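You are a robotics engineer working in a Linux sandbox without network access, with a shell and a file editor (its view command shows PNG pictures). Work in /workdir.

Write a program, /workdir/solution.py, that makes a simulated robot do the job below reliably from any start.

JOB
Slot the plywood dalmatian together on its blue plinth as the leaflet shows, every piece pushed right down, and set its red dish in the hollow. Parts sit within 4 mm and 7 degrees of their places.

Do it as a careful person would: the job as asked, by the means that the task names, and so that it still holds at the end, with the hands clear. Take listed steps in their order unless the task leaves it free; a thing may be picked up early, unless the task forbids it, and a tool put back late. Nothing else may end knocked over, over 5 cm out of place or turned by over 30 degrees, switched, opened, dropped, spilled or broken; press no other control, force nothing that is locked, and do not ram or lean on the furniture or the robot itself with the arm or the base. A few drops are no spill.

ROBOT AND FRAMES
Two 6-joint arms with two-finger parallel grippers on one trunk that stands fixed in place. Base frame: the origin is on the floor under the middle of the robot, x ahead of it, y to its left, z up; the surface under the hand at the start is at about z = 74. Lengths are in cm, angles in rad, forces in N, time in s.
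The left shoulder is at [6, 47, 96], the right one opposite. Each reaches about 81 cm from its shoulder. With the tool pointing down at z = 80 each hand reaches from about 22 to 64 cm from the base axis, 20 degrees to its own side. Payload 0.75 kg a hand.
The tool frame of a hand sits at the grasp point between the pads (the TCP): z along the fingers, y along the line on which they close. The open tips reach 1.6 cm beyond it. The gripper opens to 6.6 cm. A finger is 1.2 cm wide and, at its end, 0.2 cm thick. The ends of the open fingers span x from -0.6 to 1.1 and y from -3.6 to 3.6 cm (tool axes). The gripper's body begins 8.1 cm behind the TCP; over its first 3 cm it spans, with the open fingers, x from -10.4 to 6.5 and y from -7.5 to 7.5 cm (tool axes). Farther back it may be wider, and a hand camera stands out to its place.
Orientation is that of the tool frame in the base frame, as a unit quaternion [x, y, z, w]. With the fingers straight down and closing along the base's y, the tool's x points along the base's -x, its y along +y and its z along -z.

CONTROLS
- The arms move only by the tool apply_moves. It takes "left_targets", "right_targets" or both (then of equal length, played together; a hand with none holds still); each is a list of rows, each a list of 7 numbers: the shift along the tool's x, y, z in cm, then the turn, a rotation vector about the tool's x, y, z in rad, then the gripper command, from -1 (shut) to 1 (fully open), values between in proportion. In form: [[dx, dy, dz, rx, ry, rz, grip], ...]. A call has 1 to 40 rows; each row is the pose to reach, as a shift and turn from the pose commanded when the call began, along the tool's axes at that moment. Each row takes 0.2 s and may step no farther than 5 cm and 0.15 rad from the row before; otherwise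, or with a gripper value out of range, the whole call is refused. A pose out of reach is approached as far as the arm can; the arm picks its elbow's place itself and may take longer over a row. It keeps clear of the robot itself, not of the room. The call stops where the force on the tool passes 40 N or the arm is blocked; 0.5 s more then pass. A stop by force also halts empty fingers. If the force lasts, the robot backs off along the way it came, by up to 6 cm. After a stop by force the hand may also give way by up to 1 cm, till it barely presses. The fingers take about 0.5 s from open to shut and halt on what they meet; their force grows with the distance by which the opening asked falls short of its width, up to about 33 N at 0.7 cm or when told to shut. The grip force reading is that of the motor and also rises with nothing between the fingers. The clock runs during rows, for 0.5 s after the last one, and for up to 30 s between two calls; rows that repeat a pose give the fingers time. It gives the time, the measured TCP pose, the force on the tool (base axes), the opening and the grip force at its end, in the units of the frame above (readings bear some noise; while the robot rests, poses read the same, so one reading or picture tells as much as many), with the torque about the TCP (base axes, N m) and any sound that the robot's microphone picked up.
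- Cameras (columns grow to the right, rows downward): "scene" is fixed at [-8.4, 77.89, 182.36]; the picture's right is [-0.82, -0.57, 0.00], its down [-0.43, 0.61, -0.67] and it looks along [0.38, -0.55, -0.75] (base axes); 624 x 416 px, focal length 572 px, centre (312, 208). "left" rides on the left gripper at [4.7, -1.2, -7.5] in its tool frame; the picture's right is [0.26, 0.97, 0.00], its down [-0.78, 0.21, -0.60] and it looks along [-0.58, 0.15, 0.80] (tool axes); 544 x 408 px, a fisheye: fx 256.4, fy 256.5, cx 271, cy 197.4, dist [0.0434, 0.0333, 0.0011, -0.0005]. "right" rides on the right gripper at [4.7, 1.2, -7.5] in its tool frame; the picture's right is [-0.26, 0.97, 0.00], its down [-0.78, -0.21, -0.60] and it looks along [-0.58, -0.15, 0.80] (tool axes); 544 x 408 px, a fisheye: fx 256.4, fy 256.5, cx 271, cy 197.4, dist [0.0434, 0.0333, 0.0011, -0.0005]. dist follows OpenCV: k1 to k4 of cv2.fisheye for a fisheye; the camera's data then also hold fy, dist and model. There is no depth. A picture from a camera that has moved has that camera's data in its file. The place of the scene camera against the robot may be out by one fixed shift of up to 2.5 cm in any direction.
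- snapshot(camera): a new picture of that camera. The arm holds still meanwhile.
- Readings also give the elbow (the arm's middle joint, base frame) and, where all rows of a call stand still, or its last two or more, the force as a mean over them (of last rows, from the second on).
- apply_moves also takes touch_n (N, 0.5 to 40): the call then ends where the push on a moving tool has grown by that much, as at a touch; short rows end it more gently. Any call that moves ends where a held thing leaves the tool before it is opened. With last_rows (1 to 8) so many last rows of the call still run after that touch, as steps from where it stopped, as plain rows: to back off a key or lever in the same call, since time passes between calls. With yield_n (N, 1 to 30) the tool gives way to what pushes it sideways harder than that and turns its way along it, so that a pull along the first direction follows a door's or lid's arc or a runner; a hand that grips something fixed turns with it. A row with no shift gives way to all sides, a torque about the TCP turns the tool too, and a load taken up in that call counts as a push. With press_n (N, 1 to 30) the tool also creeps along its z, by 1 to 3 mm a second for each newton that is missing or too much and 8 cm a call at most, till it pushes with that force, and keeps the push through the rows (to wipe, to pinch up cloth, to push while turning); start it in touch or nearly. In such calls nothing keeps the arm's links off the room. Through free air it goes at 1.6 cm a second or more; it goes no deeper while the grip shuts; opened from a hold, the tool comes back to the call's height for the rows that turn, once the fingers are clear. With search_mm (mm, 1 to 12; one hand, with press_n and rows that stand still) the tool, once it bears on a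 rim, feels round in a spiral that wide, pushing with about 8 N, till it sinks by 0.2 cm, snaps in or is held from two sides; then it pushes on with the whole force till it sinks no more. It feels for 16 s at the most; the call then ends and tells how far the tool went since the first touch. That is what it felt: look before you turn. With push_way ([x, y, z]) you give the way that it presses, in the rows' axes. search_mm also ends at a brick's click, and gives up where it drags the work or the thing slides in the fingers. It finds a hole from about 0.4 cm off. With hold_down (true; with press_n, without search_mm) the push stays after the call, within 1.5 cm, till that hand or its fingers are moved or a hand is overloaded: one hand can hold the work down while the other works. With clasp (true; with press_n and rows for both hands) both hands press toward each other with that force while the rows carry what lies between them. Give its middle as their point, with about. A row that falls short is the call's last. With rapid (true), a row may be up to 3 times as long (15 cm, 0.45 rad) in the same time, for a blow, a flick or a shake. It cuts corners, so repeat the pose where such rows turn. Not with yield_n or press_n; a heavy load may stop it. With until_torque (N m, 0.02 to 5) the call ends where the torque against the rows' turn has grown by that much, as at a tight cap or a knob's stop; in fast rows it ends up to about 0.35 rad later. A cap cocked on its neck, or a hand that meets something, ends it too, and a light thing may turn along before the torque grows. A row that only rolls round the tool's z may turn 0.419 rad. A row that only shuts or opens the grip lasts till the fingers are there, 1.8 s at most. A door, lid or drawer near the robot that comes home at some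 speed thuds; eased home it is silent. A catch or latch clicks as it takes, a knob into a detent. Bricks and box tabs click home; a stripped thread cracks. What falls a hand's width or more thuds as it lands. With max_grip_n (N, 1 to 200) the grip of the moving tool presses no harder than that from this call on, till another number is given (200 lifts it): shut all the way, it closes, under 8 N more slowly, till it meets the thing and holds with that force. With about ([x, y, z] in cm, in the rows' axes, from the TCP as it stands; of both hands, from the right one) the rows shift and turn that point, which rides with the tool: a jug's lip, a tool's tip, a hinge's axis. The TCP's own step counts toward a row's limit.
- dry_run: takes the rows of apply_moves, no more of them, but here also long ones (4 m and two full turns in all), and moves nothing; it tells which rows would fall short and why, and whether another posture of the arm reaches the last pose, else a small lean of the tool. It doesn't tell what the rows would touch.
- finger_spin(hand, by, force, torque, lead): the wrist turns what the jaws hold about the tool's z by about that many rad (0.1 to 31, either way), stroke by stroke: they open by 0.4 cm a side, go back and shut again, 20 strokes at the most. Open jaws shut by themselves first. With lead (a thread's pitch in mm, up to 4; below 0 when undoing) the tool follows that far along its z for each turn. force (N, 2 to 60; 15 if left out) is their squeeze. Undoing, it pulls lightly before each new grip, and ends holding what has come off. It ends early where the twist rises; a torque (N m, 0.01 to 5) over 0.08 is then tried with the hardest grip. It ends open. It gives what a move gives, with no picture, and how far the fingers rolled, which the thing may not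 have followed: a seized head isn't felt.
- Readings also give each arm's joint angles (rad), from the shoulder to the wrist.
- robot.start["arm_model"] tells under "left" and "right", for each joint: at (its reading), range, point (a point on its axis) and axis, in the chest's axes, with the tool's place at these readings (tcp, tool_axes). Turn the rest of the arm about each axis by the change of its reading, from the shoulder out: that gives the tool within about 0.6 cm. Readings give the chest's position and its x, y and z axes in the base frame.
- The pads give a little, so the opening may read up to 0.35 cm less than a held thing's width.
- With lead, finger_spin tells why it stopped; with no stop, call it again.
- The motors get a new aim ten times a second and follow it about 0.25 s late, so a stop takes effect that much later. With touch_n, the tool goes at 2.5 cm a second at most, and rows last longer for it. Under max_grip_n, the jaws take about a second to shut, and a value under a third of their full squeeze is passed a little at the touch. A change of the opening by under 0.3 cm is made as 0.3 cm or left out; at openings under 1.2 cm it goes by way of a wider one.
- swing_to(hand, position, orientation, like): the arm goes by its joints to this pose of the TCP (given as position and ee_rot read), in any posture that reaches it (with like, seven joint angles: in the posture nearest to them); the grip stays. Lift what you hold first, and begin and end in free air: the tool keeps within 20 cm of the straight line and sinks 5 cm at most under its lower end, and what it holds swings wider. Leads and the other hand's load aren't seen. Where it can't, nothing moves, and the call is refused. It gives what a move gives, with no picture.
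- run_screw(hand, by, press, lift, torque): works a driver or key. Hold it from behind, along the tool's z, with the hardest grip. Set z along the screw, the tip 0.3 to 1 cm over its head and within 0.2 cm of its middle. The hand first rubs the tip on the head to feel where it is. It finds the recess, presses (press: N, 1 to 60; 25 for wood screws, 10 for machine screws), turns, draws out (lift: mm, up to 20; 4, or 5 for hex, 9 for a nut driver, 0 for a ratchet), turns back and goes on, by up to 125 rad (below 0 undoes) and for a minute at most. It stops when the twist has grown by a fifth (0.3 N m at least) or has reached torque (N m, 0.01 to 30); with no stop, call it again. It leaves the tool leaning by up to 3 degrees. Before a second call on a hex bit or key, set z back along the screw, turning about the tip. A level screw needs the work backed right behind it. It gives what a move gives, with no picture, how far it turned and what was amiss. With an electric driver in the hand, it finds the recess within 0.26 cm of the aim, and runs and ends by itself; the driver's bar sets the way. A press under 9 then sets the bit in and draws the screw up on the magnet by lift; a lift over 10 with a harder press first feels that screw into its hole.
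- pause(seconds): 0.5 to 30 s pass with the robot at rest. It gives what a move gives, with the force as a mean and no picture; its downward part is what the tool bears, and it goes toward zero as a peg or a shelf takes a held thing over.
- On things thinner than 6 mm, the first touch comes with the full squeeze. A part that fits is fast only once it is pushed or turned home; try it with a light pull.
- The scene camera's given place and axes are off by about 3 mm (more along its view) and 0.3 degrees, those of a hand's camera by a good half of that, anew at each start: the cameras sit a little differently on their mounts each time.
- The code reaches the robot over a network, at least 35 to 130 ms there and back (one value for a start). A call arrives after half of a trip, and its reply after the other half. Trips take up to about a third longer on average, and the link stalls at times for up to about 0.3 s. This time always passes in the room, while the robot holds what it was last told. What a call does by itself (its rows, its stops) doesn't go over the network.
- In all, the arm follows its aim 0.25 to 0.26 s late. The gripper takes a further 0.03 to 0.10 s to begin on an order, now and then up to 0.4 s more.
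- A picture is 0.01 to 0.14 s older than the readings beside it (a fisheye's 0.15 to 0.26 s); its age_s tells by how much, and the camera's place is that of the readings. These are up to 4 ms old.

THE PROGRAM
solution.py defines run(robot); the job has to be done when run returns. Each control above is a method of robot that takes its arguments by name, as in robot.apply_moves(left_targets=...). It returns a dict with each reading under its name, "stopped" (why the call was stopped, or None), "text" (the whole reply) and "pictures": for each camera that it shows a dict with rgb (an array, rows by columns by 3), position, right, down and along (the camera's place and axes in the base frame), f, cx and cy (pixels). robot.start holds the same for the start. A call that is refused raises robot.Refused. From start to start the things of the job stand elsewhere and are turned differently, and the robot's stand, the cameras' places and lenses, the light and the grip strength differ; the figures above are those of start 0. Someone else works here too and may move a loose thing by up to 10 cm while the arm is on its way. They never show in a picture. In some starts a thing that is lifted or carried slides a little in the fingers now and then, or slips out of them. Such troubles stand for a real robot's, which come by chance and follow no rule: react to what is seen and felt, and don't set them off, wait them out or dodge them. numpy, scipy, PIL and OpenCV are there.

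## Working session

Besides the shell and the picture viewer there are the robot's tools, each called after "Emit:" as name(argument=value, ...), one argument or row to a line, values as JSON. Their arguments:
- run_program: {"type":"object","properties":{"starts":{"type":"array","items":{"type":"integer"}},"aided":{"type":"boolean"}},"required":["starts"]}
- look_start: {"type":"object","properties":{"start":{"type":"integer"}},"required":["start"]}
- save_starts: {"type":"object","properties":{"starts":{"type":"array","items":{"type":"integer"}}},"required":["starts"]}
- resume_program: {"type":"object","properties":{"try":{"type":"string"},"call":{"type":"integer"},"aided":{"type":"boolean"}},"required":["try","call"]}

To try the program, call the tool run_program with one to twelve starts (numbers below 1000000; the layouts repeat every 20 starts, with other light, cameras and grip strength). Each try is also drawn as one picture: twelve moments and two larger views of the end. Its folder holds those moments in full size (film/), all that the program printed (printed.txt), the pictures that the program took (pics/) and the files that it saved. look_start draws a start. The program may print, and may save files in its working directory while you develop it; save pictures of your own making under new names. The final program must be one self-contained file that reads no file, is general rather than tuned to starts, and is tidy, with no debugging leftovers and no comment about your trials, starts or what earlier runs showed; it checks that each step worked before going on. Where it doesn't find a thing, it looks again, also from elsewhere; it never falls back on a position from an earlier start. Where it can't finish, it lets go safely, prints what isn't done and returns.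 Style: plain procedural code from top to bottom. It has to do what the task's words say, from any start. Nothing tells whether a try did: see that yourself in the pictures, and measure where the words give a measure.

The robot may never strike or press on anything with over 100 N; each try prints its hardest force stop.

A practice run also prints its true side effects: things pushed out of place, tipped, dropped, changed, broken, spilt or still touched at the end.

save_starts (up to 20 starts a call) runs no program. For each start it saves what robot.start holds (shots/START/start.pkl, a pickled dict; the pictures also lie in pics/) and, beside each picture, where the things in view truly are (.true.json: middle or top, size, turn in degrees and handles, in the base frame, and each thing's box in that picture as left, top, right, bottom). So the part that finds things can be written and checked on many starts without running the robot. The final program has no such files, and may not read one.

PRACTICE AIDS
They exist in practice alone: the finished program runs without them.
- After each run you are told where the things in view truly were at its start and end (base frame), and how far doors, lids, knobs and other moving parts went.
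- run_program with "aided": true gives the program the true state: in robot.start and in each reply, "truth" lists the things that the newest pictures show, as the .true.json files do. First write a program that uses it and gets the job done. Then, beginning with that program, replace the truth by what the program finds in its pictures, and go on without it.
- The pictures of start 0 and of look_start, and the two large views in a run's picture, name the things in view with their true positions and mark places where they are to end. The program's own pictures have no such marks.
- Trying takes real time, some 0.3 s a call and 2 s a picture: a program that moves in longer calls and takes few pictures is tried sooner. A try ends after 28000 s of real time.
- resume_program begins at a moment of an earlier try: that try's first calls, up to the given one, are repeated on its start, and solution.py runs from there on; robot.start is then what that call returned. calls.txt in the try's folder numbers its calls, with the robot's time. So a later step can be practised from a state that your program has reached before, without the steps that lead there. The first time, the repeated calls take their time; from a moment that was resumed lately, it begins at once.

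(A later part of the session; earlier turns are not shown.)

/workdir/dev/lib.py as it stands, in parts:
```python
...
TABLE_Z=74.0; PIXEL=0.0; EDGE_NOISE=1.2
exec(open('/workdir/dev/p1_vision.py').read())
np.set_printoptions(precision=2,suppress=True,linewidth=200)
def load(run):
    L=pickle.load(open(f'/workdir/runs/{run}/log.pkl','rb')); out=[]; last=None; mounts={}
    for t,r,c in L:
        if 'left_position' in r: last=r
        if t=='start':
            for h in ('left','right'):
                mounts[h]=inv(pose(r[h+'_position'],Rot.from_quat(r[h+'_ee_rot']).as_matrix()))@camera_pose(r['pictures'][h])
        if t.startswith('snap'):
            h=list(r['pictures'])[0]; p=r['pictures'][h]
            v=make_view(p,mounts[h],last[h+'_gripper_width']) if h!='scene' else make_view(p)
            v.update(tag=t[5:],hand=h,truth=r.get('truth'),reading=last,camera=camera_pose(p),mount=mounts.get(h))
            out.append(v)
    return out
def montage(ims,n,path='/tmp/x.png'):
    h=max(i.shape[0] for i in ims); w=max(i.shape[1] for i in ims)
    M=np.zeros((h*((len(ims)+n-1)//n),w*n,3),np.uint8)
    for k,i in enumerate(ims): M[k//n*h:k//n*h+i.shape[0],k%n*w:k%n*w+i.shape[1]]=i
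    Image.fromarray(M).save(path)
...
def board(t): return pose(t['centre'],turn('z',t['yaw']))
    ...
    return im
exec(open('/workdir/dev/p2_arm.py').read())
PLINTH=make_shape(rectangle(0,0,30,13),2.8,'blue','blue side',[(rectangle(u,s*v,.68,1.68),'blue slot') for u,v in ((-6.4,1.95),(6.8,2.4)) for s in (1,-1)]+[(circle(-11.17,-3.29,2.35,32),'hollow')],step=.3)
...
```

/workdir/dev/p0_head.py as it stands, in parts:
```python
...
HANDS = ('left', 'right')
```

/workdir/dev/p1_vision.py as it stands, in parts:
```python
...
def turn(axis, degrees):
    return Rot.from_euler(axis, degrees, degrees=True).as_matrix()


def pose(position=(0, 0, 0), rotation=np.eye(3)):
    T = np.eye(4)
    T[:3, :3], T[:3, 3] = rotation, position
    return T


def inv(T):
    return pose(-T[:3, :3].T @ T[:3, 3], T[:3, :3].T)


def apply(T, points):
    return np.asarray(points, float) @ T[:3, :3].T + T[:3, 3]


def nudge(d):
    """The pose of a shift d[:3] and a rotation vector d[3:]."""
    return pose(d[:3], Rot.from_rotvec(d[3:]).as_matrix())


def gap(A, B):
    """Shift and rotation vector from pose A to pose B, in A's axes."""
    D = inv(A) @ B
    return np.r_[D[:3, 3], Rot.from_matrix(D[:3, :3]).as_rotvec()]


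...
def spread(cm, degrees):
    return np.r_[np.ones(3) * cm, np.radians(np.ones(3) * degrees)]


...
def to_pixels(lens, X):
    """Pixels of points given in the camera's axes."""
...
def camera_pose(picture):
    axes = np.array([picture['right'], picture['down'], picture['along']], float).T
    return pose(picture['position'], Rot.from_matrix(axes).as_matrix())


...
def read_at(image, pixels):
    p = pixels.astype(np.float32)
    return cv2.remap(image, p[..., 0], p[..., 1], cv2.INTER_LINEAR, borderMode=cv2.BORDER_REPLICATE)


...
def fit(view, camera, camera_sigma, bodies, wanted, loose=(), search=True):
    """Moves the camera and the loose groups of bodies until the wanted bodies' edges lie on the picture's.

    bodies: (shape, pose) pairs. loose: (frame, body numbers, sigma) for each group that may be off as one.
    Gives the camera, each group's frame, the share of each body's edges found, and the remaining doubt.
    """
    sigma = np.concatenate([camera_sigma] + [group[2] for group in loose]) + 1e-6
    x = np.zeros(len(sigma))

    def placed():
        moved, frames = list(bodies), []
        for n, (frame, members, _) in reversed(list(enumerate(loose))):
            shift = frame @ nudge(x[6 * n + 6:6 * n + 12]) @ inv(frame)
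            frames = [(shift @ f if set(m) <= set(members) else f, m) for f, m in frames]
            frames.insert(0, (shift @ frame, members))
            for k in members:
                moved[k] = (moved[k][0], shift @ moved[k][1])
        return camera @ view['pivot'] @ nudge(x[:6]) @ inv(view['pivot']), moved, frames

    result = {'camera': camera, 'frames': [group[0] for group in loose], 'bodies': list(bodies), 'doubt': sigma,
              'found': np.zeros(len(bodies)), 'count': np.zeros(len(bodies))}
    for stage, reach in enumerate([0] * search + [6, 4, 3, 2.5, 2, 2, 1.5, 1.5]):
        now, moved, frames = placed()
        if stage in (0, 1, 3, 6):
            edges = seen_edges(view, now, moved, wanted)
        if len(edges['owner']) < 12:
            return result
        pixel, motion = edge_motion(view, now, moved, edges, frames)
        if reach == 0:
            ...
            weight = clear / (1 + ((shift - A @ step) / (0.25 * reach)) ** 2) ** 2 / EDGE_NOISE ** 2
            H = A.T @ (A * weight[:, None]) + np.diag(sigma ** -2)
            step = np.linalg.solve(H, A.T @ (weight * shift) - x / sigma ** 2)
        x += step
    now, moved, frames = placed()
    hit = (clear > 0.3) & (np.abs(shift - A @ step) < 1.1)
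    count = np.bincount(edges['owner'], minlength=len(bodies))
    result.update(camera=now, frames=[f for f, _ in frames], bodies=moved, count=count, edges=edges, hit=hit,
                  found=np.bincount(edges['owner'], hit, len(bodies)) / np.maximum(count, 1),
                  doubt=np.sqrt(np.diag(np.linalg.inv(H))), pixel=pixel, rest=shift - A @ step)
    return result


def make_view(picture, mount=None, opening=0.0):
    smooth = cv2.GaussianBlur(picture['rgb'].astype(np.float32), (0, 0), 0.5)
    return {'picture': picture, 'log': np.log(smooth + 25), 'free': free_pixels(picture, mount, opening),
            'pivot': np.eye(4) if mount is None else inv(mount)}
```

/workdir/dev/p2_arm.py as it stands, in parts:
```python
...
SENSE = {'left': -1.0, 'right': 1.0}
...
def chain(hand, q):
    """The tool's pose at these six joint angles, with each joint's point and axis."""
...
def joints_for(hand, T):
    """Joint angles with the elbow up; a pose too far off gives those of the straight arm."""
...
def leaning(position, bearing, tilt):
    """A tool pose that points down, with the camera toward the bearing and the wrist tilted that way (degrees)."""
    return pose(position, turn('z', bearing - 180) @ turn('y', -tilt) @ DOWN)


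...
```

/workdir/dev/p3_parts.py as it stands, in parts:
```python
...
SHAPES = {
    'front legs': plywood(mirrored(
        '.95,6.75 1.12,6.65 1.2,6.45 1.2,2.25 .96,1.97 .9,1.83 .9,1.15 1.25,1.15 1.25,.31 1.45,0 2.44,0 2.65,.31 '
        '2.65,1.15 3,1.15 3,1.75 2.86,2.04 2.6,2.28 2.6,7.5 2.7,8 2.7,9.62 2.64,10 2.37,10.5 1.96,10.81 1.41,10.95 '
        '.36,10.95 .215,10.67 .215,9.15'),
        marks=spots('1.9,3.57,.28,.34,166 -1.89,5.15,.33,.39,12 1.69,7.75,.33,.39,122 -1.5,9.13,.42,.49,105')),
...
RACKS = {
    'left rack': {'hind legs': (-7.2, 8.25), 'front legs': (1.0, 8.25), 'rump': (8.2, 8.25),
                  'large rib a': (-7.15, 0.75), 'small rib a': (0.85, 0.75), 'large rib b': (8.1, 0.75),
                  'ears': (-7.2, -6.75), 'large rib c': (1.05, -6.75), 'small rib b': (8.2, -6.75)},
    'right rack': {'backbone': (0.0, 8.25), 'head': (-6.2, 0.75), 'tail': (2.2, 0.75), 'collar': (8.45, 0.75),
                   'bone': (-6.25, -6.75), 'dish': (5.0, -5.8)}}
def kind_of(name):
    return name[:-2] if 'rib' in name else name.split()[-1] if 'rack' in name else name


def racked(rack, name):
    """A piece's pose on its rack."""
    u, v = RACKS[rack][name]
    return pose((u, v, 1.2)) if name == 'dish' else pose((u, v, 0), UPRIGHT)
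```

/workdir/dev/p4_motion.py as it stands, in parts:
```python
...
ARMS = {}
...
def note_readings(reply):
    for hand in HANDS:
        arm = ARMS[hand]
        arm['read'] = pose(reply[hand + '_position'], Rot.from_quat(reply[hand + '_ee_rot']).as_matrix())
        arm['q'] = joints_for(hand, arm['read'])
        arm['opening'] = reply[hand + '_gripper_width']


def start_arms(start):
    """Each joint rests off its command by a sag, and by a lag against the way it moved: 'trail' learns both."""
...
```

Emit:
run_program(
  starts=[11,12,7,22],
)

```text
start 11: the program ran to its end; ended at 28 s after 22 calls; force stops 0; side effects: none; picture: runs/009_start11/film.png
truly, at the start (base frame, cm): blue dog plinth middle [45.7, 14.6, 75.4], turned -134.0 degrees; hind legs middle [51.8, 53.7, 80.7], turned -90.0 degrees; front legs middle [51.8, 45.5, 80.7], turned -90.0 degrees; rump middle [51.8, 38.3, 77.9], turned -90.0 degrees; large rib middle [44.3, 53.7, 78.2], turned -90.0 degrees; small rib middle [44.3, 45.7, 77.4], turned -90.0 degrees; large rib middle [44.3, 38.5, 78.2], turned -90.0 degrees; black ears middle [36.8, 53.7, 77.3], turned -90.0 degrees; large rib middle [36.8, 45.5, 78.2], turned -90.0 degrees; small rib middle [36.8, 38.3, 77.4], turned -90.0 degrees; backbone middle [52.3, -15.6, 78.4], turned -89.0 degrees; dog head middle [44.7, -9.6, 78.5], turned -89.0 degrees; dog tail middle [44.8, -18.0, 78.5], turned -89.0 degrees; red collar middle [44.9, -24.2, 77.7], turned -89.0 degrees; plywood bone middle [37.2, -9.7, 76.7], turned -89.0 degrees; toy dog dish middle [38.2, -20.8, 76.4], turned -89.0 degrees
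truly, at the end (base frame, cm): blue dog plinth middle [45.7, 14.6, 75.4], turned -134.0 degrees; hind legs middle [51.8, 53.7, 80.7], turned -90.0 degrees; front legs middle [51.8, 45.5, 80.7], turned -90.0 degrees; rump middle [51.8, 38.3, 77.9], turned -90.0 degrees; large rib middle [44.3, 53.7, 78.2], turned -90.0 degrees; small rib middle [44.3, 45.7, 77.4], turned -90.0 degrees; large rib middle [44.3, 38.5, 78.2], turned -90.0 degrees; black ears middle [36.8, 53.7, 77.3], turned -90.0 degrees; large rib middle [36.8, 45.5, 78.2], turned -90.0 degrees; small rib middle [36.8, 38.3, 77.4], turned -90.0 degrees; backbone middle [52.3, -15.6, 78.4], turned -89.0 degrees; dog head middle [44.7, -9.6, 78.5], turned -89.0 degrees; dog tail middle [44.8, -18.0, 78.5], turned -89.0 degrees; red collar middle [44.9, -24.2, 77.7], turned -89.0 degrees; plywood bone middle [37.2, -9.7, 76.7], turned -89.0 degrees; toy dog dish middle [38.2, -20.8, 76.4], turned -89.0 degrees
left 47.4 [-0.01  0.18 -0.31] [[ 5.58 -7.23 10.31 -3.1   0.55  3.86]
 [ 3.16  7.4   6.74  2.47  2.86  3.57]]
left 46.2 [ 0.16 -0.26 -0.67] [[  9.81   4.65  10.47 -11.22  -5.32  13.14]
 [  1.5   12.25   6.67   0.6    0.9    0.6 ]]
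left 52.7 [ 0.13  0.17 -0.51] [[  9.68   9.46  13.38 -18.14  -5.18  13.52]
 [  1.5   10.32   7.84   3.53   0.92   0.75]]
left 54.9 [ 0.16 -0.16  0.46] [[  7.88  12.91  -4.41 -13.36   1.46   2.  ]
 [  1.5    9.72   4.75   2.7    0.9    5.  ]]
left 36.1 [-0.48 -0.2   0.16] [[ 19.84  -3.67   3.13 -10.06  -3.19  12.36]
 [  3.42   3.6    2.4    4.31   0.9    5.  ]]
right 47.4 [-0.38  0.8  -0.61] [[-32.76 -12.3   20.51  15.47 -14.52 -17.23]
 [  1.5    5.94   8.33   3.07   2.98   2.47]]
right 46.2 [-1.12  0.46 -0.18] [[ -4.45 -15.71  29.29   1.68 -15.76  -0.82]
 [  1.5    4.55   4.74   0.6    2.47   0.6 ]]
right 52.7 [-0.07  0.24  0.1 ] [[ -1.3  -13.12  23.27  -0.63 -13.94   2.55]
 [  3.11   3.6    2.4    1.53   2.79   2.02]]
right 54.9 [-0.07  0.02  0.26] [[ -3.83 -12.82  16.37   7.98  -7.44  -2.63]
 [  2.66   3.6    2.4    0.6    0.9    4.24]]
right 36.1 [ 0.03 -0.11  0.14] [[-16.42 -18.32  17.04  14.57 -10.22 -18.73]
 [  1.5    3.6    2.4    3.78   0.9    0.6 ]]

start 12: the program ran to its end; ended at 28 s after 22 calls; force stops 0; side effects: none; picture: runs/009_start12/film.png
truly, at the start (base frame, cm): blue dog plinth middle [52.7, 3.1, 75.4], turned -148.0 degrees; hind legs middle [61.8, 43.7, 80.7], turned -90.0 degrees; front legs middle [61.8, 35.5, 80.7], turned -90.0 degrees; rump middle [61.8, 28.3, 77.9], turned -90.0 degrees; large rib middle [54.3, 43.6, 78.2], turned -90.0 degrees; small rib middle [54.3, 35.7, 77.4], turned -90.0 degrees; large rib middle [54.3, 28.4, 78.2], turned -90.0 degrees; black ears middle [46.8, 43.7, 77.3], turned -90.0 degrees; large rib middle [46.8, 35.4, 78.2], turned -90.0 degrees; small rib middle [46.8, 28.3, 77.4], turned -90.0 degrees; backbone middle [64.6, -25.0, 78.4], turned -92.0 degrees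; dog head middle [57.3, -18.6, 78.5], turned -92.0 degrees; dog tail middle [57.0, -26.9, 78.5], turned -92.0 degrees; red collar middle [56.7, -33.2, 77.7], turned -92.0 degrees; plywood bone middle [49.8, -18.3, 76.7], turned -92.0 degrees; toy dog dish middle [50.3, -29.5, 76.4], turned -92.0 degrees
truly, at the end (base frame, cm): blue dog plinth middle [52.7, 3.1, 75.4], turned -148.0 degrees; hind legs middle [61.8, 43.7, 80.7], turned -90.0 degrees; front legs middle [61.8, 35.5, 80.7], turned -90.0 degrees; rump middle [61.8, 28.3, 77.9], turned -90.0 degrees; large rib middle [54.3, 43.6, 78.2], turned -90.0 degrees; small rib middle [54.3, 35.7, 77.4], turned -90.0 degrees; large rib middle [54.3, 28.4, 78.2], turned -90.0 degrees; black ears middle [46.8, 43.7, 77.3], turned -90.0 degrees; large rib middle [46.8, 35.4, 78.2], turned -90.0 degrees; small rib middle [46.8, 28.3, 77.4], turned -90.0 degrees; backbone middle [64.6, -25.0, 78.4], turned -92.0 degrees; dog head middle [57.3, -18.6, 78.5], turned -92.0 degrees; dog tail middle [57.0, -26.9, 78.5], turned -92.0 degrees; red collar middle [56.7, -33.2, 77.7], turned -92.0 degrees; toy dog dish middle [50.3, -29.5, 76.4], turned -92.0 degrees; rib holder middle [53.5, 36.5, 75.2], turned -90.0 degrees
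left 47.4 [-0.15 -0.37 -0.38] [[ 0.73 -3.05  7.94 11.92 -6.59  6.03]
 [ 5.14  6.91  6.9   0.6   0.9   2.94]]
left 46.2 [-0.19 -0.06  0.11] [[ 7.28 -2.64  4.98  4.5  -0.51  6.74]
 [ 1.65  7.08  8.11  0.6   3.39  2.57]]
left 52.7 [0.09 0.15 0.09] [[ 5.7  -2.44  2.11  3.24  6.17  5.54]
 [ 1.5   7.    6.96  1.13  4.54  2.06]]
left 54.9 [ 0.12  0.12 -0.29] [[ 1.64 -0.46  6.82  6.15  3.1   0.56]
 [ 1.5   6.66  7.78  0.62  6.14  4.21]]
left 36.1 [ 0.22 -0.05  0.15] [[-4.14 -3.42  5.59  9.14 -4.8  -2.91]
 [ 1.5   5.24  8.37  2.07  3.02  2.88]]
right 47.4 [-0.2   0.32 -0.36] [[ 1.01 -4.21  1.63 12.01  0.84  6.14]
 [ 5.17  8.83 10.07  0.6   2.88  2.95]]
right 46.2 [-0.01 -0.02 -0.31] [[ 3.42 -0.83  4.23  6.8   0.11  2.95]
 [ 3.89 10.21  9.01  0.6   2.5   4.65]]
right 52.7 [ 0.32 -0.06 -0.06] [[ 1.63  2.    1.42  1.09 -1.12  5.02]
 [ 3.13  9.07  7.88  3.02  2.28  5.  ]]
right 54.9 [0.05 0.03 0.18] [[-1.17  3.52 -5.52  7.36  2.65  0.64]
 [ 2.64  8.81  6.68  1.92  0.9   5.  ]]
right 36.1 [-0.2  -0.04 -0.11] [[-1.17 -6.58  3.62  9.12 -4.94  0.7 ]
 [ 2.64  3.94  2.4   2.77  0.9   5.  ]]

start 7: the program ran to its end; ended at 28 s after 22 calls; force stops 0; side effects: none; picture: runs/009_start7/film.png
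truly, at the start (base frame, cm): blue dog plinth middle [44.4, 4.7, 75.4], turned -22.0 degrees; hind legs middle [51.8, 43.7, 80.7], turned -90.0 degrees; front legs middle [51.8, 35.5, 80.7], turned -90.0 degrees; rump middle [51.8, 28.3, 77.9], turned -90.0 degrees; large rib middle [44.3, 43.6, 78.2], turned -90.0 degrees; small rib middle [44.3, 35.7, 77.4], turned -90.0 degrees; large rib middle [44.3, 28.4, 78.2], turned -90.0 degrees; black ears middle [36.8, 43.7, 77.3], turned -90.0 degrees; large rib middle [36.8, 35.4, 78.2], turned -90.0 degrees; small rib middle [36.8, 28.3, 77.4], turned -90.0 degrees; backbone middle [53.7, -30.8, 78.4], turned -109.0 degrees; dog head middle [48.6, -22.5, 78.5], turned -109.0 degrees; dog tail middle [45.9, -30.5, 78.5], turned -109.0 degrees; red collar middle [43.9, -36.4, 77.7], turned -109.0 degrees; plywood bone middle [41.5, -20.2, 76.7], turned -109.0 degrees; toy dog dish middle [38.7, -31.1, 76.4], turned -109.0 degrees
truly, at the end (base frame, cm): blue dog plinth middle [44.4, 4.7, 75.4], turned -22.0 degrees; hind legs middle [51.8, 43.7, 80.7], turned -90.0 degrees; front legs middle [51.8, 35.5, 80.7], turned -90.0 degrees; rump middle [51.8, 28.3, 77.9], turned -90.0 degrees; large rib middle [44.3, 43.6, 78.2], turned -90.0 degrees; small rib middle [44.3, 35.7, 77.4], turned -90.0 degrees; large rib middle [44.3, 28.4, 78.2], turned -90.0 degrees; black ears middle [36.8, 43.7, 77.3], turned -90.0 degrees; large rib middle [36.8, 35.4, 78.2], turned -90.0 degrees; small rib middle [36.8, 28.3, 77.4], turned -90.0 degrees; backbone middle [53.7, -30.8, 78.4], turned -109.0 degrees; dog head middle [48.6, -22.5, 78.5], turned -109.0 degrees; dog tail middle [45.9, -30.5, 78.5], turned -109.0 degrees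; red collar middle [43.9, -36.4, 77.7], turned -109.0 degrees; plywood bone middle [41.5, -20.2, 76.7], turned -109.0 degrees; toy dog dish middle [38.7, -31.1, 76.4], turned -109.0 degrees
left 47.4 [ 0.01 -0.11 -0.32] [[-0.84  1.75  0.89  7.59 -0.49 -0.57]
 [ 4.86  7.75  7.1   0.84  1.28  1.85]]
left 46.2 [ 0.02 -0.09 -0.1 ] [[ 2.71  6.55 -2.97  1.26  3.02 -0.01]
 [ 2.97  9.72  8.68  0.6   2.71  1.55]]
left 52.7 [ 0.06  0.3  -0.01] [[ 1.78  1.27  5.62 -4.05 -0.45  3.52]
 [ 2.58 11.84 12.14  2.85  2.11  3.04]]
left 54.9 [ 0.22 -0.22 -0.02] [[-0.11  8.22 -4.99  1.04 -0.85  0.92]
 [ 2.25 10.64 10.3   1.96  2.31  4.11]]
left 36.1 [-0.31  0.19  0.06] [[-5.83 -2.98  1.14  4.57 -0.41 -6.57]
 [ 1.5   5.17  7.31  3.7   2.5   1.15]]
right 47.4 [-0.12  0.21 -0.72] [[ -9.63  -3.21  17.64  13.33 -16.45  -5.14]
 [  3.55   7.9   11.23   0.6    4.91   1.21]]
right 46.2 [-0.34  0.12  0.34] [[-2.36 -5.1  12.28  9.67 -7.34 -4.64]
 [ 1.5   7.13 13.42  0.6   7.5   0.94]]
right 52.7 [0.07 0.38 0.27] [[ 1.46 -0.14 -0.75  4.67 -4.1   2.7 ]
 [ 3.11  5.13  8.18  2.72  7.5   4.05]]
right 54.9 [-0.06 -0.23 -0.13] [[-1.54 -2.01  6.03  6.66 -3.09 -1.19]
 [ 2.59  5.46  9.37  2.36  6.96  5.  ]]
right 36.1 [ 0.07 -0.01 -0.13] [[-10.42  -6.8   12.13  12.61 -13.7   -7.3 ]
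 [  1.5    3.6    6.46   5.     2.84   2.71]]

start 22: the program ran to its end; ended at 28 s after 22 calls; force stops 0; side effects: none; picture: runs/009_start22/film.png
truly, at the start (base frame, cm): blue dog plinth middle [49.5, 0.3, 75.4], turned -98.0 degrees; hind legs middle [56.8, 38.7, 80.7], turned -90.0 degrees; front legs middle [56.8, 30.5, 80.7], turned -90.0 degrees; rump middle [56.8, 23.3, 77.9], turned -90.0 degrees; large rib middle [49.3, 38.6, 78.2], turned -90.0 degrees; small rib middle [49.3, 30.7, 77.4], turned -90.0 degrees; large rib middle [49.3, 23.4, 78.2], turned -90.0 degrees; black ears middle [41.8, 38.7, 77.3], turned -90.0 degrees; large rib middle [41.8, 30.4, 78.2], turned -90.0 degrees; small rib middle [41.8, 23.3, 77.4], turned -90.0 degrees; backbone middle [57.7, -30.4, 78.4], turned -89.0 degrees; dog head middle [50.1, -24.3, 78.5], turned -89.0 degrees; dog tail middle [50.3, -32.7, 78.5], turned -89.0 degrees; red collar middle [50.4, -39.0, 77.7], turned -89.0 degrees; plywood bone middle [42.6, -24.5, 76.7], turned -89.0 degrees; toy dog dish middle [43.7, -35.7, 76.4], turned -89.0 degrees
truly, at the end (base frame, cm): blue dog plinth middle [49.5, 0.3, 75.4], turned -98.0 degrees; hind legs middle [56.8, 38.7, 80.7], turned -90.0 degrees; front legs middle [56.8, 30.5, 80.7], turned -90.0 degrees; rump middle [56.8, 23.3, 77.9], turned -90.0 degrees; large rib middle [49.3, 38.6, 78.2], turned -90.0 degrees; small rib middle [49.3, 30.7, 77.4], turned -90.0 degrees; large rib middle [49.3, 23.4, 78.2], turned -90.0 degrees; black ears middle [41.8, 38.7, 77.3], turned -90.0 degrees; large rib middle [41.8, 30.4, 78.2], turned -90.0 degrees; small rib middle [41.8, 23.3, 77.4], turned -90.0 degrees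; backbone middle [57.7, -30.4, 78.4], turned -89.0 degrees; dog head middle [50.1, -24.3, 78.5], turned -89.0 degrees; dog tail middle [50.3, -32.7, 78.5], turned -89.0 degrees; red collar middle [50.4, -39.0, 77.7], turned -89.0 degrees; plywood bone middle [42.6, -24.5, 76.7], turned -89.0 degrees; toy dog dish middle [43.7, -35.7, 76.4], turned -89.0 degrees
left 47.4 [-0.03  0.07 -0.31] [[-1.61 -2.89  5.75  7.65  2.03  2.18]
 [ 4.71  6.86  6.29  0.83  2.61  2.26]]
left 46.2 [-0.04 -0.27  0.02] [[ 4.53 -0.27  2.65  0.6   0.23  1.27]
 [ 1.5   7.93  7.56  0.6   1.65  2.74]]
left 52.7 [0.08 0.07 0.  ] [[ 5.43  1.02  0.35 -5.62  4.05  6.61]
 [ 1.88  7.41  6.63  3.23  2.33  5.  ]]
left 54.9 [ 0.02 -0.04 -0.24] [[ 3.52  2.23  5.   -0.44 -0.33  3.56]
 [ 1.54  7.2   7.44  2.33  4.68  5.  ]]
left 36.1 [-0.26  0.06  0.07] [[ -0.6  -14.33  14.53   4.91  -9.52  -1.19]
 [  1.5    3.6    2.87   4.92   1.02   3.19]]
right 47.4 [ 0.22  0.03 -0.65] [[ 0.86 -1.83  2.87  2.61 -0.47  3.81]
 [ 5.12  4.76  7.83  1.62  3.11  2.54]]
right 46.2 [ 0.07  0.17 -0.33] [[ 4.95  6.21  0.12 -4.87 -0.35  5.44]
 [ 2.94  8.05  8.95  0.6   3.18  1.67]]
right 52.7 [-0.06 -0.16  0.18] [[  6.68   0.85   4.73 -11.11  -0.6    8.06]
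 [  3.68  10.2   10.81   3.24   3.13   2.78]]
right 54.9 [ 0.24 -0.08  0.02] [[-0.51  4.23 -0.88 -2.77  0.77  1.19]
 [ 2.42  9.62  9.84  1.79  2.42  5.  ]]
right 36.1 [-0.22 -0.03  0.06] [[-4.19 -7.18  5.44  2.52 -4.26 -1.76]
 [ 1.83  4.06  6.76  4.38  0.9   3.84]]
```

```bash
cd /workdir; cat > /tmp/a.py <<'E'
exec(open('dev/lib.py').read())
# gravity levers: horizontal distances of the masses from each joint axis
def loads(h,q):
    T,P,A=chain(h,q); pts=[(P[1]+P[2])/2,(P[2]+P[3])/2,P[3],P[3]+8*T[:3,2]]; m=[1.2,1.0,.5,.7]; first=[1,2,2,5]
    return np.array([sum(mm*np.cross(p-P[j],(0,0,-9.81))@A[j]/100 for p,mm,f in zip(pts,m,first) if f>=j) for j in range(6)])
for run in ['007_start3','009_start11','009_start12','009_start7','009_start22']:
    L=pickle.load(open(f'runs/{run}/log.pkl','rb'))
    for h in ('left','right'):
        rows=[];prev=None
        for t,r,c in L:
            if 'left_position' not in r: continue
            q=joints_for(h,pose(r[h+'_position'],Rot.from_quat(r[h+'_ee_rot']).as_matrix()))
            if prev is not None and c.get(h) is not None and np.abs(c[h]-prev[1]).max()>0 and r[h+'_position'][2]>82:
                rows.append((q,q-c[h],np.where(np.abs(q-prev[0])>8e-3,np.sign(q-prev[0]),0),loads(h,q),np.array(r[h+'_force'])))
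            prev=(q,c.get(h) if c.get(h) is not None else q)
        if len(rows)<5: continue
        A=[];b=[]
        for q,e,s,ld,F in rows:
            T,P,Ax=chain(h,q); Ji=np.linalg.inv(np.r_[np.cross(P,Ax).T,Ax.T])
            for j in np.nonzero(s)[0]:
                a=np.zeros(24); a[:6]=Ji[j]; a[6+j]=-s[j]; a[12+j]=-s[j]*abs(ld[j]); a[18+j]=ld[j]; A.append(a); b.append(e[j])
        A=np.array(A); b=np.array(b); sg=np.r_[1.5,1.5,1.5,.02,.02,.02,[5e-3]*6,[3e-3]*6,[2e-3]*6]
        x=np.linalg.solve(A.T@A/2e-3**2+np.diag(sg**-2.),A.T@b/2e-3**2)
        print(run,h,len(b),'rms',(np.std(A@x-b)*1e3).round(1),'lag',x[6:12]*1e3,'perload',x[12:18]*1e3,'sag',x[18:]*1e3)
print(np.array([r[3] for r in rows]))
E
python3 /tmp/a.py
```

```text
007_start3 right 200 rms 4.0 lag [ 3.82 -3.94  4.26 -0.33 -0.48  1.18] perload [ 0.    1.63  0.64 -0.49  0.75  0.  ] sag [0.   1.53 2.35 0.07 3.16 0.  ]
009_start11 left 24 rms 188.2 lag [-322.94 -755.8   -28.68 -123.54 -227.48 -382.31] perload [  0.    80.82 -52.78  14.22 -30.94   0.  ] sag [  0.    52.85  88.27   6.86 -13.75  -0.  ]
009_start11 right 24 rms 187.4 lag [-327.78 -784.59  -29.85 -123.93 -236.7  -387.47] perload [  0.    83.2  -53.91  13.13 -31.57   0.  ] sag [  0.    49.03  85.36   7.3  -14.03  -0.  ]
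009_start12 left 24 rms 187.6 lag [-323.31 -756.63  -30.64 -126.64 -230.95 -384.25] perload [  0.    80.57 -51.78  13.25 -31.57  -0.  ] sag [  0.    52.93  85.44   6.49 -14.03  -0.  ]
009_start12 right 24 rms 189.4 lag [-320.31 -751.94  -28.82 -128.76 -232.21 -380.52] perload [  0.    80.82 -53.23  14.57 -32.23  -0.  ] sag [  0.    54.71  86.61   6.46 -14.33   0.  ]
009_start7 left 24 rms 188.5 lag [-322.89 -761.22  -35.51 -127.76 -228.93 -384.85] perload [  0.    81.8  -52.16  13.86 -34.79  -0.  ] sag [  0.    54.98  85.51   6.73 -15.46   0.  ]
009_start7 right 24 rms 188.4 lag [-321.71 -745.63  -30.11 -126.29 -237.47 -379.56] perload [  0.    79.57 -51.46  12.41 -32.94   0.  ] sag [  0.    53.89  86.06   6.95 -14.64  -0.  ]
009_start22 left 24 rms 188.6 lag [-325.2  -755.65  -31.4  -126.7  -227.31 -383.54] perload [  0.    80.96 -51.6   13.56 -32.38  -0.  ] sag [  0.    54.09  86.58   7.2  -14.39  -0.  ]
009_start22 right 24 rms 187.4 lag [-324.1  -763.16  -29.97 -125.66 -229.42 -384.29] perload [  0.    81.69 -52.54  14.3  -31.92  -0.  ] sag [  0.    53.07  87.37   7.52 -14.19   0.  ]
[[ 0.    2.16  5.   -0.    0.    0.  ]
 [ 0.    7.3   5.06  0.05  0.08  0.  ]
 [ 0.    9.85  5.14  0.02  0.14  0.  ]
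 [ 0.   10.07  4.97 -0.04 -0.03  0.  ]
 [ 0.    2.16  5.01 -0.    0.01 -0.  ]]
```

```bash
cd /workdir; cat > /tmp/a.py <<'E'
exec(open('dev/lib.py').read())
def colour_masks(rgb):
    r, g, b = np.moveaxis(np.log(cv2.GaussianBlur(rgb.astype(np.float32), (0, 0), 1.2) + 8), 2, 0)
    return {'blue': (b - r > 0.4) & (b - g > 0.15), 'wood': (r - g > 0.12) & (r - g < 0.6) & (g - b > 0.22),
            'mat': (g - r > 0.17) & (b - g < 0.1)}
ims=[]
import glob
for run,k in (('009_start11',1),('009_start12',2),('009_start7',6),('009_start22',5)):
    v=load(run)[k]; rgb=v['picture']['rgb']; m=colour_masks(rgb); o=np.stack([m['wood'],m['mat'],m['blue']],-1)*v['free'][...,None]*255
    ims+=[np.rot90(rgb,2)[::2,::2],np.rot90(o.astype(np.uint8),2)[::2,::2]]
for s in range(20):
    st=pickle.load(open(f'shots/{s}/start.pkl','rb')); h='left' if s%2 else 'right'; rgb=st['pictures'][h]['rgb']; m=colour_masks(rgb); o=np.stack([m['wood'],m['mat'],m['blue']],-1)*255
    if s<14: ims+=[np.rot90(rgb,2)[::2,::2],np.rot90(o.astype(np.uint8),2)[::2,::2]]
montage(ims,6)
E
python3 /tmp/a.py
```

```text
(no output)
```

View /tmp/x.png

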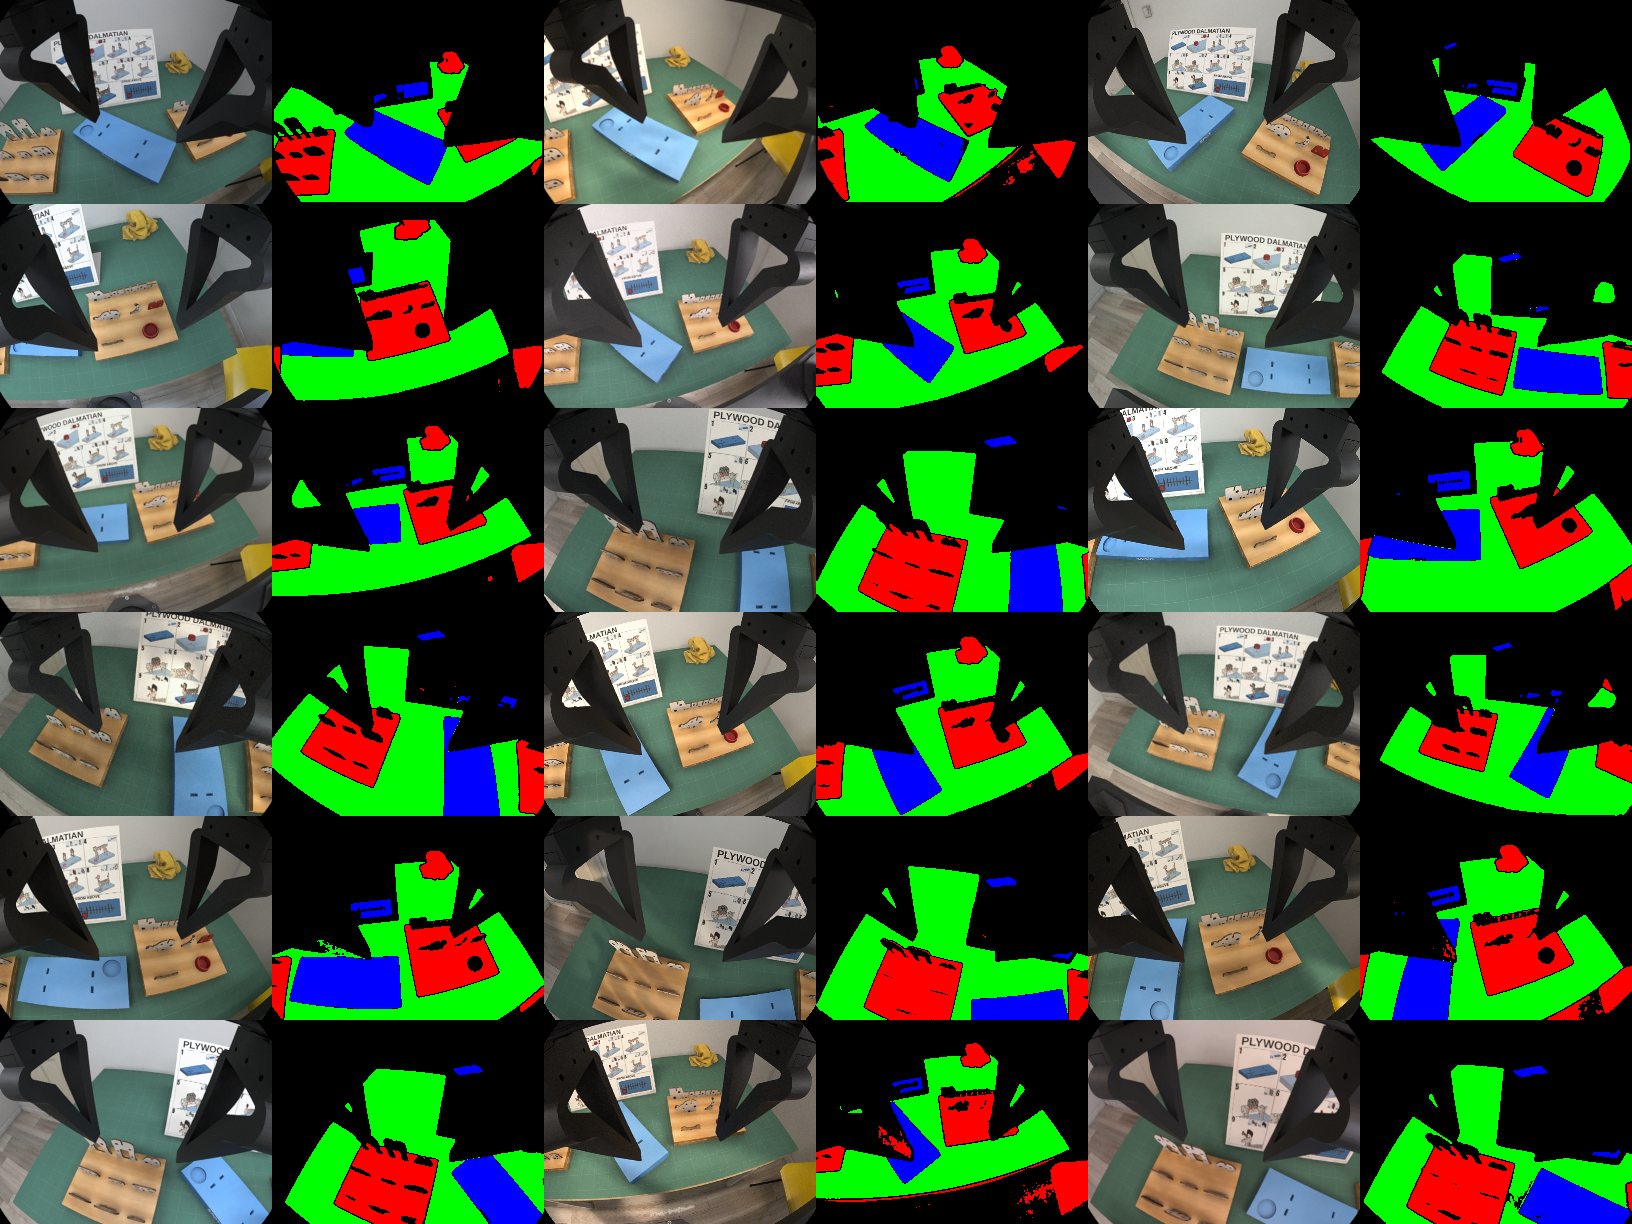

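```bash
cd /workdir/dev; python3 - <<'E'
s=open('p1_vision.py').read()
s=s.replace("""    result = {'camera': camera, 'frames': [group[0] for group in loose], 'bodies': list(bodies), 'doubt': sigma,
              'found': np.zeros(len(bodies)), 'count': np.zeros(len(bodies))}""","""    result = {'camera': camera, 'frames': [group[0] for group in loose], 'bodies': list(bodies),
              'doubt': np.diag(sigma ** 2), 'hits': np.zeros(len(bodies)), 'count': np.zeros(len(bodies))}""")
s=s.replace("""                  found=np.bincount(edges['owner'], hit, len(bodies)) / np.maximum(count, 1),
                  doubt=np.sqrt(np.diag(np.linalg.inv(H))), pixel=pixel, rest=shift - A @ step)""","""                  hits=np.bincount(edges['owner'], hit, len(bodies)),
                  doubt=np.linalg.inv(H), pixel=pixel, rest=shift - A @ step)""")
s=s.replace("Gives the camera, each group's frame, the share of each body's edges found, and the remaining doubt.","Gives the camera, the bodies, each body's count of edge points and of those found, and the remaining doubt.")
open('p1_vision.py','w').write(s)
E
cat > p5_world.py <<'E'


# ---------------------------------------------------------------- where things are

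# One Kalman filter holds each arm's joint and tool offsets and each board's x, y and yaw.
BLOCK = {'left': np.arange(0, 12), 'right': np.arange(12, 24), 'plinth': np.arange(24, 27),
         'left rack': np.arange(27, 30), 'right rack': np.arange(30, 33)}
BOARDS = ('plinth', 'left rack', 'right rack')
ARM_SIGMA = np.r_[0.02, 0.025, 0.035, 0.05, 0.05, 0.04, spread(0.4, 0.6)]
MODEL_NOISE = spread(0.07, 0.15)
WORLD = {}
PIECES = {}


def start_world():
    WORLD.update(x=np.zeros(33), P=np.diag(np.r_[ARM_SIGMA, ARM_SIGMA, np.ones(9)] ** 2), known=set(), mat=[])
    PIECES.clear()
    PIECES.update({name: {'on': rack, 'pose': racked(rack, name)} for rack in RACKS for name in RACKS[rack]})
    for hand in HANDS:
        q = joints_for(hand, leaning((40, -15 * SENSE[hand], 85), 180, 0))
        update_world(lambda x: (true_tool(hand, q, x) - chain(hand, q)[0])[:3, 3], BLOCK[hand], np.eye(3) * 0.7 ** 2)


def true_tool(hand, q, x=None):
    offsets = (WORLD['x'] if x is None else x)[BLOCK[hand]]
    return chain(hand, q + offsets[:6])[0] @ nudge(offsets[6:])


def tool_now(hand):
    """The tool's true pose, including what the last picture showed beyond the model."""
    return true_tool(hand, ARMS[hand]['q']) @ ARMS[hand]['residue']


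def joints_to(hand, T):
    """The joint readings at which the tool truly has this pose."""
    offsets = WORLD['x'][BLOCK[hand]]
    return joints_for(hand, T @ inv(nudge(offsets[6:]) @ ARMS[hand]['residue'])) - offsets[:6]


def flat_pose(board, x, y, yaw):
    return pose((x, y, TABLE_Z + SHAPES[kind_of(board)]['high'][2]), turn('z', np.degrees(yaw)))


def board_pose(board, x=None):
    return flat_pose(board, *(WORLD['x'] if x is None else x)[BLOCK[board]])


def pose_of(name):
    if name in BOARDS:
        return board_pose(name)
    on = PIECES[name]['on']
    return (tool_now(on) if on in HANDS else board_pose(on)) @ PIECES[name]['pose']


def pieces_on(holder):
    return [name for name, piece in PIECES.items() if piece['on'] == holder]


def things(boards=BOARDS, hands=()):
    """The names of these boards and of the pieces on them and in these hands."""
    return ([name for board in boards if board in WORLD['known'] for name in [board] + pieces_on(board)]
            + [name for hand in hands for name in pieces_on(hand)])


def bodies_of(names):
    return [(SHAPES[kind_of(name)], pose_of(name)) for name in names]


def slopes(function, x, columns):
    J = np.zeros((len(function(x)), len(x)))
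    J[:, columns] = np.array([function(x + 1e-5 * np.eye(len(x))[k]) - function(x) for k in columns]).T / 1e-5
    return J


def update_world(misfit, columns, noise):
    """An iterated Kalman update toward misfit(x) = 0. Gives how surprising the measurement was."""
    prior, P = WORLD['x'], WORLD['P']
    x = prior
    for _ in range(3):
        J = slopes(misfit, x, columns)
        S = J @ P @ J.T + noise
        news = -misfit(x) - J @ (prior - x)
        gain = P @ J.T @ np.linalg.inv(S)
        x, before = prior + gain @ news, x
        if np.abs(x - before).max() < 2e-3:
            break
    WORLD.update(x=x, P=P - gain @ S @ gain.T)
    return news @ np.linalg.solve(S, news)


def loosen(board, cm, degrees, at=None):
    """Adds doubt to a board's pose, and sets it if it is given."""
    k = BLOCK[board]
    WORLD['P'][k, k] += np.array([cm, cm, np.radians(degrees)]) ** 2
    if at is not None:
        WORLD['x'][k] = at


def take_view(robot, hand):
    arm = ARMS[hand]
    picture = robot.snapshot(camera=hand)['pictures'][hand]
    arm['read'] = camera_pose(picture) @ inv(arm['mount'])
    arm['q'] = joints_for(hand, arm['read'])
    return dict(make_view(picture, arm['mount'], arm['opening']), hand=hand, q=arm['q'])


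def camera_now(hand):
    return tool_now(hand) @ ARMS[hand]['mount']


def share_found(result, members):
    return result['hits'][members].sum() / max(result['count'][members].sum(), 25)


def register(view, board, slack=None, camera=None):
    """Fits a board with its pieces to a view and learns from it. Gives the fit, or None if they aren't there.

    slack: for some pieces, how far each may be off its pose on the board; the fit then gives these poses too.
    """
    hand, slack = view['hand'], slack or {}
    names = things(hands=[hand])
    wanted = [names.index(name) for name in things([board])]
    columns = np.r_[BLOCK[hand], BLOCK[board]]

    def tool_on_board(x):
        return inv(board_pose(board, x)) @ true_tool(hand, view['q'], x)

    expected = tool_on_board(WORLD['x'])
    J = slopes(lambda x: gap(expected, tool_on_board(x)), WORLD['x'], columns)
    sigma = 1.5 * np.sqrt(np.diag(J @ WORLD['P'] @ J.T)) + spread(0.2, 0.6)
    bodies = bodies_of(names)
    loose = [(bodies[names.index(name)][1], [names.index(name)], s) for name, s in slack.items()]
    first = camera_now(hand) if camera is None else camera
    for search in (False, True) if camera is not None or sigma[:3].max() < 0.5 else (True,):
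        result = fit(view, first, sigma, bodies, wanted, loose, search)
        if share_found(result, wanted) > 0.62 and result['hits'].sum() > 40:
            break
    else:
        return None
    seen = inv(board_pose(board)) @ result['camera'] @ inv(ARMS[hand]['mount'])
    result['poses'] = {name: inv(board_pose(board)) @ result['bodies'][names.index(name)][1] for name in slack}
    result['found'] = {name: share_found(result, [k]) for k, name in enumerate(names)}
    result['surprise'] = update_world(lambda x: gap(seen, tool_on_board(x)), columns,
                                      result['doubt'][:6, :6] + np.diag(MODEL_NOISE ** 2))
    ARMS[hand]['residue'] = inv(tool_on_board(WORLD['x'])) @ seen
    return result


# ---------------------------------------------------------------- finding the boards

MAP_X, MAP_Y = np.arange(5, 90, 0.5), np.arange(-70, 70, 0.5)


def colour_masks(rgb):
    """Blue, wood and mat pixels, after taking out the colour cast that the mat shows."""
    log = np.log(cv2.GaussianBlur(rgb.astype(np.float32), (0, 0), 1.2) + 8)
    warm, cool = log[..., 0] - log[..., 1], log[..., 2] - log[..., 1]
    mat = (warm < -0.17) & (cool < 0.08)
    if mat.sum() > 3000:
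        warm = warm - np.clip(np.median(warm[mat]) + 0.4, -0.1, 0.1)
        cool = cool - np.clip(np.median(cool[mat]) + 0.15, -0.1, 0.1)
    return {'plinth': (cool - warm > 0.4) & (cool > 0.13), 'rack': (warm > 0.1) & (warm < 0.6) & (cool < -0.22),
            'mat': (warm < -0.2) & (cool < 0.05)}


def from_above(view, camera, image, z):
    """An image of the view laid on the level z; not a number where the view doesn't show it."""
    x, y = np.meshgrid(MAP_X, MAP_Y, indexing='ij')
    pixels = to_pixels(view['picture'], apply(inv(camera), np.stack([x, y, np.full_like(x, z)], -1)))
    return np.where(read_at(view['free'].astype(np.float32), pixels) > 0.9,
                    read_at(image.astype(np.float32), pixels), np.nan)


def likely_places(view, board):
    """Poses (x, y, yaw) of the board at the patch of its colour and size, each way round."""
    kind = kind_of(board)
    masks = colour_masks(view['picture']['rgb'])
    other = masks['mat'] | masks['rack' if kind == 'plinth' else 'plinth']
    evidence = from_above(view, camera_now(view['hand']), masks[kind] * 1.2 - other * 0.8 - 0.2, TABLE_Z + 2)
    evidence = np.nan_to_num(evidence).astype(np.float32)
    if kind == 'rack':
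        evidence[:, MAP_Y * SENSE[board.split()[0]] > 12] = 0
    half = SHAPES[kind]['high'][:2]
    offsets = np.stack(np.mgrid[-42:43, -42:43], -1) * 0.5
    best = (0.35 * 16 * half.prod(), None)
    for yaw in np.arange(0, 180, 3):
        beyond = (np.abs(offsets @ turn('z', yaw)[:2, :2]) - half).max(-1)
        score = (cv2.filter2D(evidence, -1, (beyond < 0).astype(np.float32))
                 - cv2.filter2D(np.maximum(evidence, 0), -1, ((beyond > 0.8) & (beyond < 3)).astype(np.float32)))
        i, j = np.unravel_index(score.argmax(), score.shape)
        best = max(best, (score[i, j], (MAP_X[i], MAP_Y[j], yaw)), key=lambda item: item[0])
    if best[1] is None:
        return []
    x, y, yaw = best[1]
    return [(x, y, np.radians(yaw + extra)) for extra in np.arange(0, 360, 180 if kind == 'plinth' else 90)]


def detect(view, board):
    """Looks for a board anywhere in the view. Tells whether it was found beyond doubt."""
    camera, tries = camera_now(view['hand']), []
    for place in likely_places(view, board):
        T = flat_pose(board, *place)
        bodies = [(SHAPES[kind_of(board)], T)]
        bodies += [(SHAPES[kind_of(name)], T @ PIECES[name]['pose']) for name in pieces_on(board)]
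        result = fit(dict(view, pivot=inv(camera) @ T), camera, spread(1.2, 3.5), bodies, range(len(bodies)))
        tries.append((2 * result['hits'].sum() - result['count'].sum(), place, result))
    tries.sort(key=lambda item: -item[0])
    if not tries:
        return False
    score, place, result = tries[0]
    clear = score > tries[1][0] + 20 or (board != 'plinth' and not pieces_on(board))
    if not clear or score < 50 or np.trace(result['doubt'][:3, :3]) > 0.7 ** 2:
        return False
    before = WORLD['x'].copy(), WORLD['P'].copy(), set(WORLD['known'])
    loosen(board, 5, 12, place)
    WORLD['known'].add(board)
    if register(view, board, camera=result['camera']) is None:
        WORLD['x'], WORLD['P'], WORLD['known'] = before
        return False
    return True
E
cat > off.py <<'E'
import pickle,time,json,glob,sys
from PIL import Image
for f in ('p0_head','p1_vision','p2_arm','p3_parts','p4_motion','p5_world','p6_plan'):
    try: exec(open(f'/workdir/dev/{f}.py').read())
    except FileNotFoundError: pass
_s=open('/workdir/dev/lib.py').read(); exec(_s[_s.index('np.set_print'):_s.index("exec(open('/workdir/dev/p2")])
class Replay:
    def __init__(s,run):
        s.L=pickle.load(open(f'/workdir/runs/{run}/log.pkl','rb')); s.start=s.L[0][1]; s.i=0
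    def next(s):
        while s.i+1<len(s.L):
            s.i+=1; t,r,c=s.L[s.i]
            if 'left_position' in r: note_readings(r)
            if t.startswith('snap'): return take_view(s,list(r['pictures'])[0])
    def snapshot(s,camera): return s.L[s.i][1]
E
cd ..; cat > /tmp/a.py <<'E'
exec(open('dev/off.py').read())
for run in ['009_start11','009_start12','009_start7','009_start22']:
    R=Replay(run); start_arms(R.start); start_world(); t0=time.time(); out=[]
    while (v:=R.next()):
        for b in ('plinth',v['hand']+' rack','left rack' if v['hand']=='right' else 'right rack'):
            ARMS[v['hand']]['residue']=np.eye(4)
            if b in WORLD['known']:
                r=register(v,b); out.append(f"{b[0]}:{r['surprise']:.0f}" if r else b[0]+'-')
            elif b[0] in ('p',v['hand'][0]): out.append(b[0]+('!' if detect(v,b) else '?'))
        out.append('|')
    x=WORLD['x']; print(run,round(time.time()-t0),' '.join(out)); print(x[24:]*([1,1,57.3]*3)); print(x[:24].reshape(2,12)*([57.3]*6+[1]*3+[57.3]*3))
print(np.sqrt(np.diag(WORLD['P']))[12:]*([57.3]*6+[1]*3+[57.3]*3+[1,1,57.3]*3))
E
python3 /tmp/a.py
```

```text
009_start11 4 p! l! | p:11 l:1 | p:2 l- | p:2 l:3 | p:4 l:6 | p:4 r! l- | p- r:2 l- | p:3 r:4 l- | p:2 r:5 l- | p- r:1 l- |
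[ 45.54  14.19 225.95  43.65  46.06 269.75  43.72 -16.16 270.58]
[[ 1.12  0.92 -0.93 -3.09  0.29  2.13  0.26 -0.34  0.22 -0.08 -0.24 -0.12]
 [ 1.27  0.81 -0.99 -4.86  1.68  1.63  0.11  0.2  -0.06  0.18 -0.15  0.12]]
009_start12 5 p? l! | p! l:3 | p:3 l:2 | p:5 l:1 | p:1 l:3 | p:2 r? l- | p:3 r! l- | p:3 r:3 l:1 | p:2 r:3 l:0 | p- r:4 l- |
[ 53.1    3.26 212.12  53.67  36.52 270.65  57.01 -24.5  268.14]
[[-1.83  0.01 -0.4   3.99 -0.01  0.66  0.21  0.13  0.15  0.14  0.14 -0.05]
 [ 0.38  0.41  0.26 -0.52 -2.52 -2.63  0.32  0.09 -0.49  0.23 -0.25 -0.14]]
009_start7 4 p! l! | p:9 l:6 | p:1 l:0 | p:1 l:2 | p:5 l:5 | p:2 r! l- | p:1 r:2 l- | p:8 r:2 l:0 | p:2 r:1 l:0 | p:1 r:1 l- |
[ 44.32   5.01 338.65  43.24  36.66 270.57  45.99 -27.83 251.77]
[[-0.55  0.14  0.07 -0.62  1.42 -2.27  0.28 -0.2   0.21  0.21  0.06  0.21]
 [-0.02  0.14 -0.13  0.81 -0.9  -2.85  0.    0.27  0.01 -0.06  0.19 -0.12]]
009_start22 4 p? l! | p! l:4 | p:2 l:2 | p:3 l:4 | p:1 l:1 | p- r! l- | p:3 r:5 l- | p:3 r:2 l:2 | p:6 r:3 l:2 | p- r:3 l- |
[ 49.63   0.58 262.07  48.78  31.7  270.18  49.79 -30.23 270.94]
[[-0.86 -0.12  1.17  1.52 -2.13  2.88  0.11 -0.05 -0.22 -0.03  0.07 -0.18]
 [-1.43 -0.19  0.77  5.16 -1.76 -3.18 -0.42 -0.07 -0.37 -0.07 -0.15 -0.19]]
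[0.17 0.22 0.5  0.19 0.48 0.62 0.09 0.12 0.24 0.17 0.18 0.58 0.12 0.15 0.16 0.13 0.15 0.16 0.13 0.15 0.17]
```

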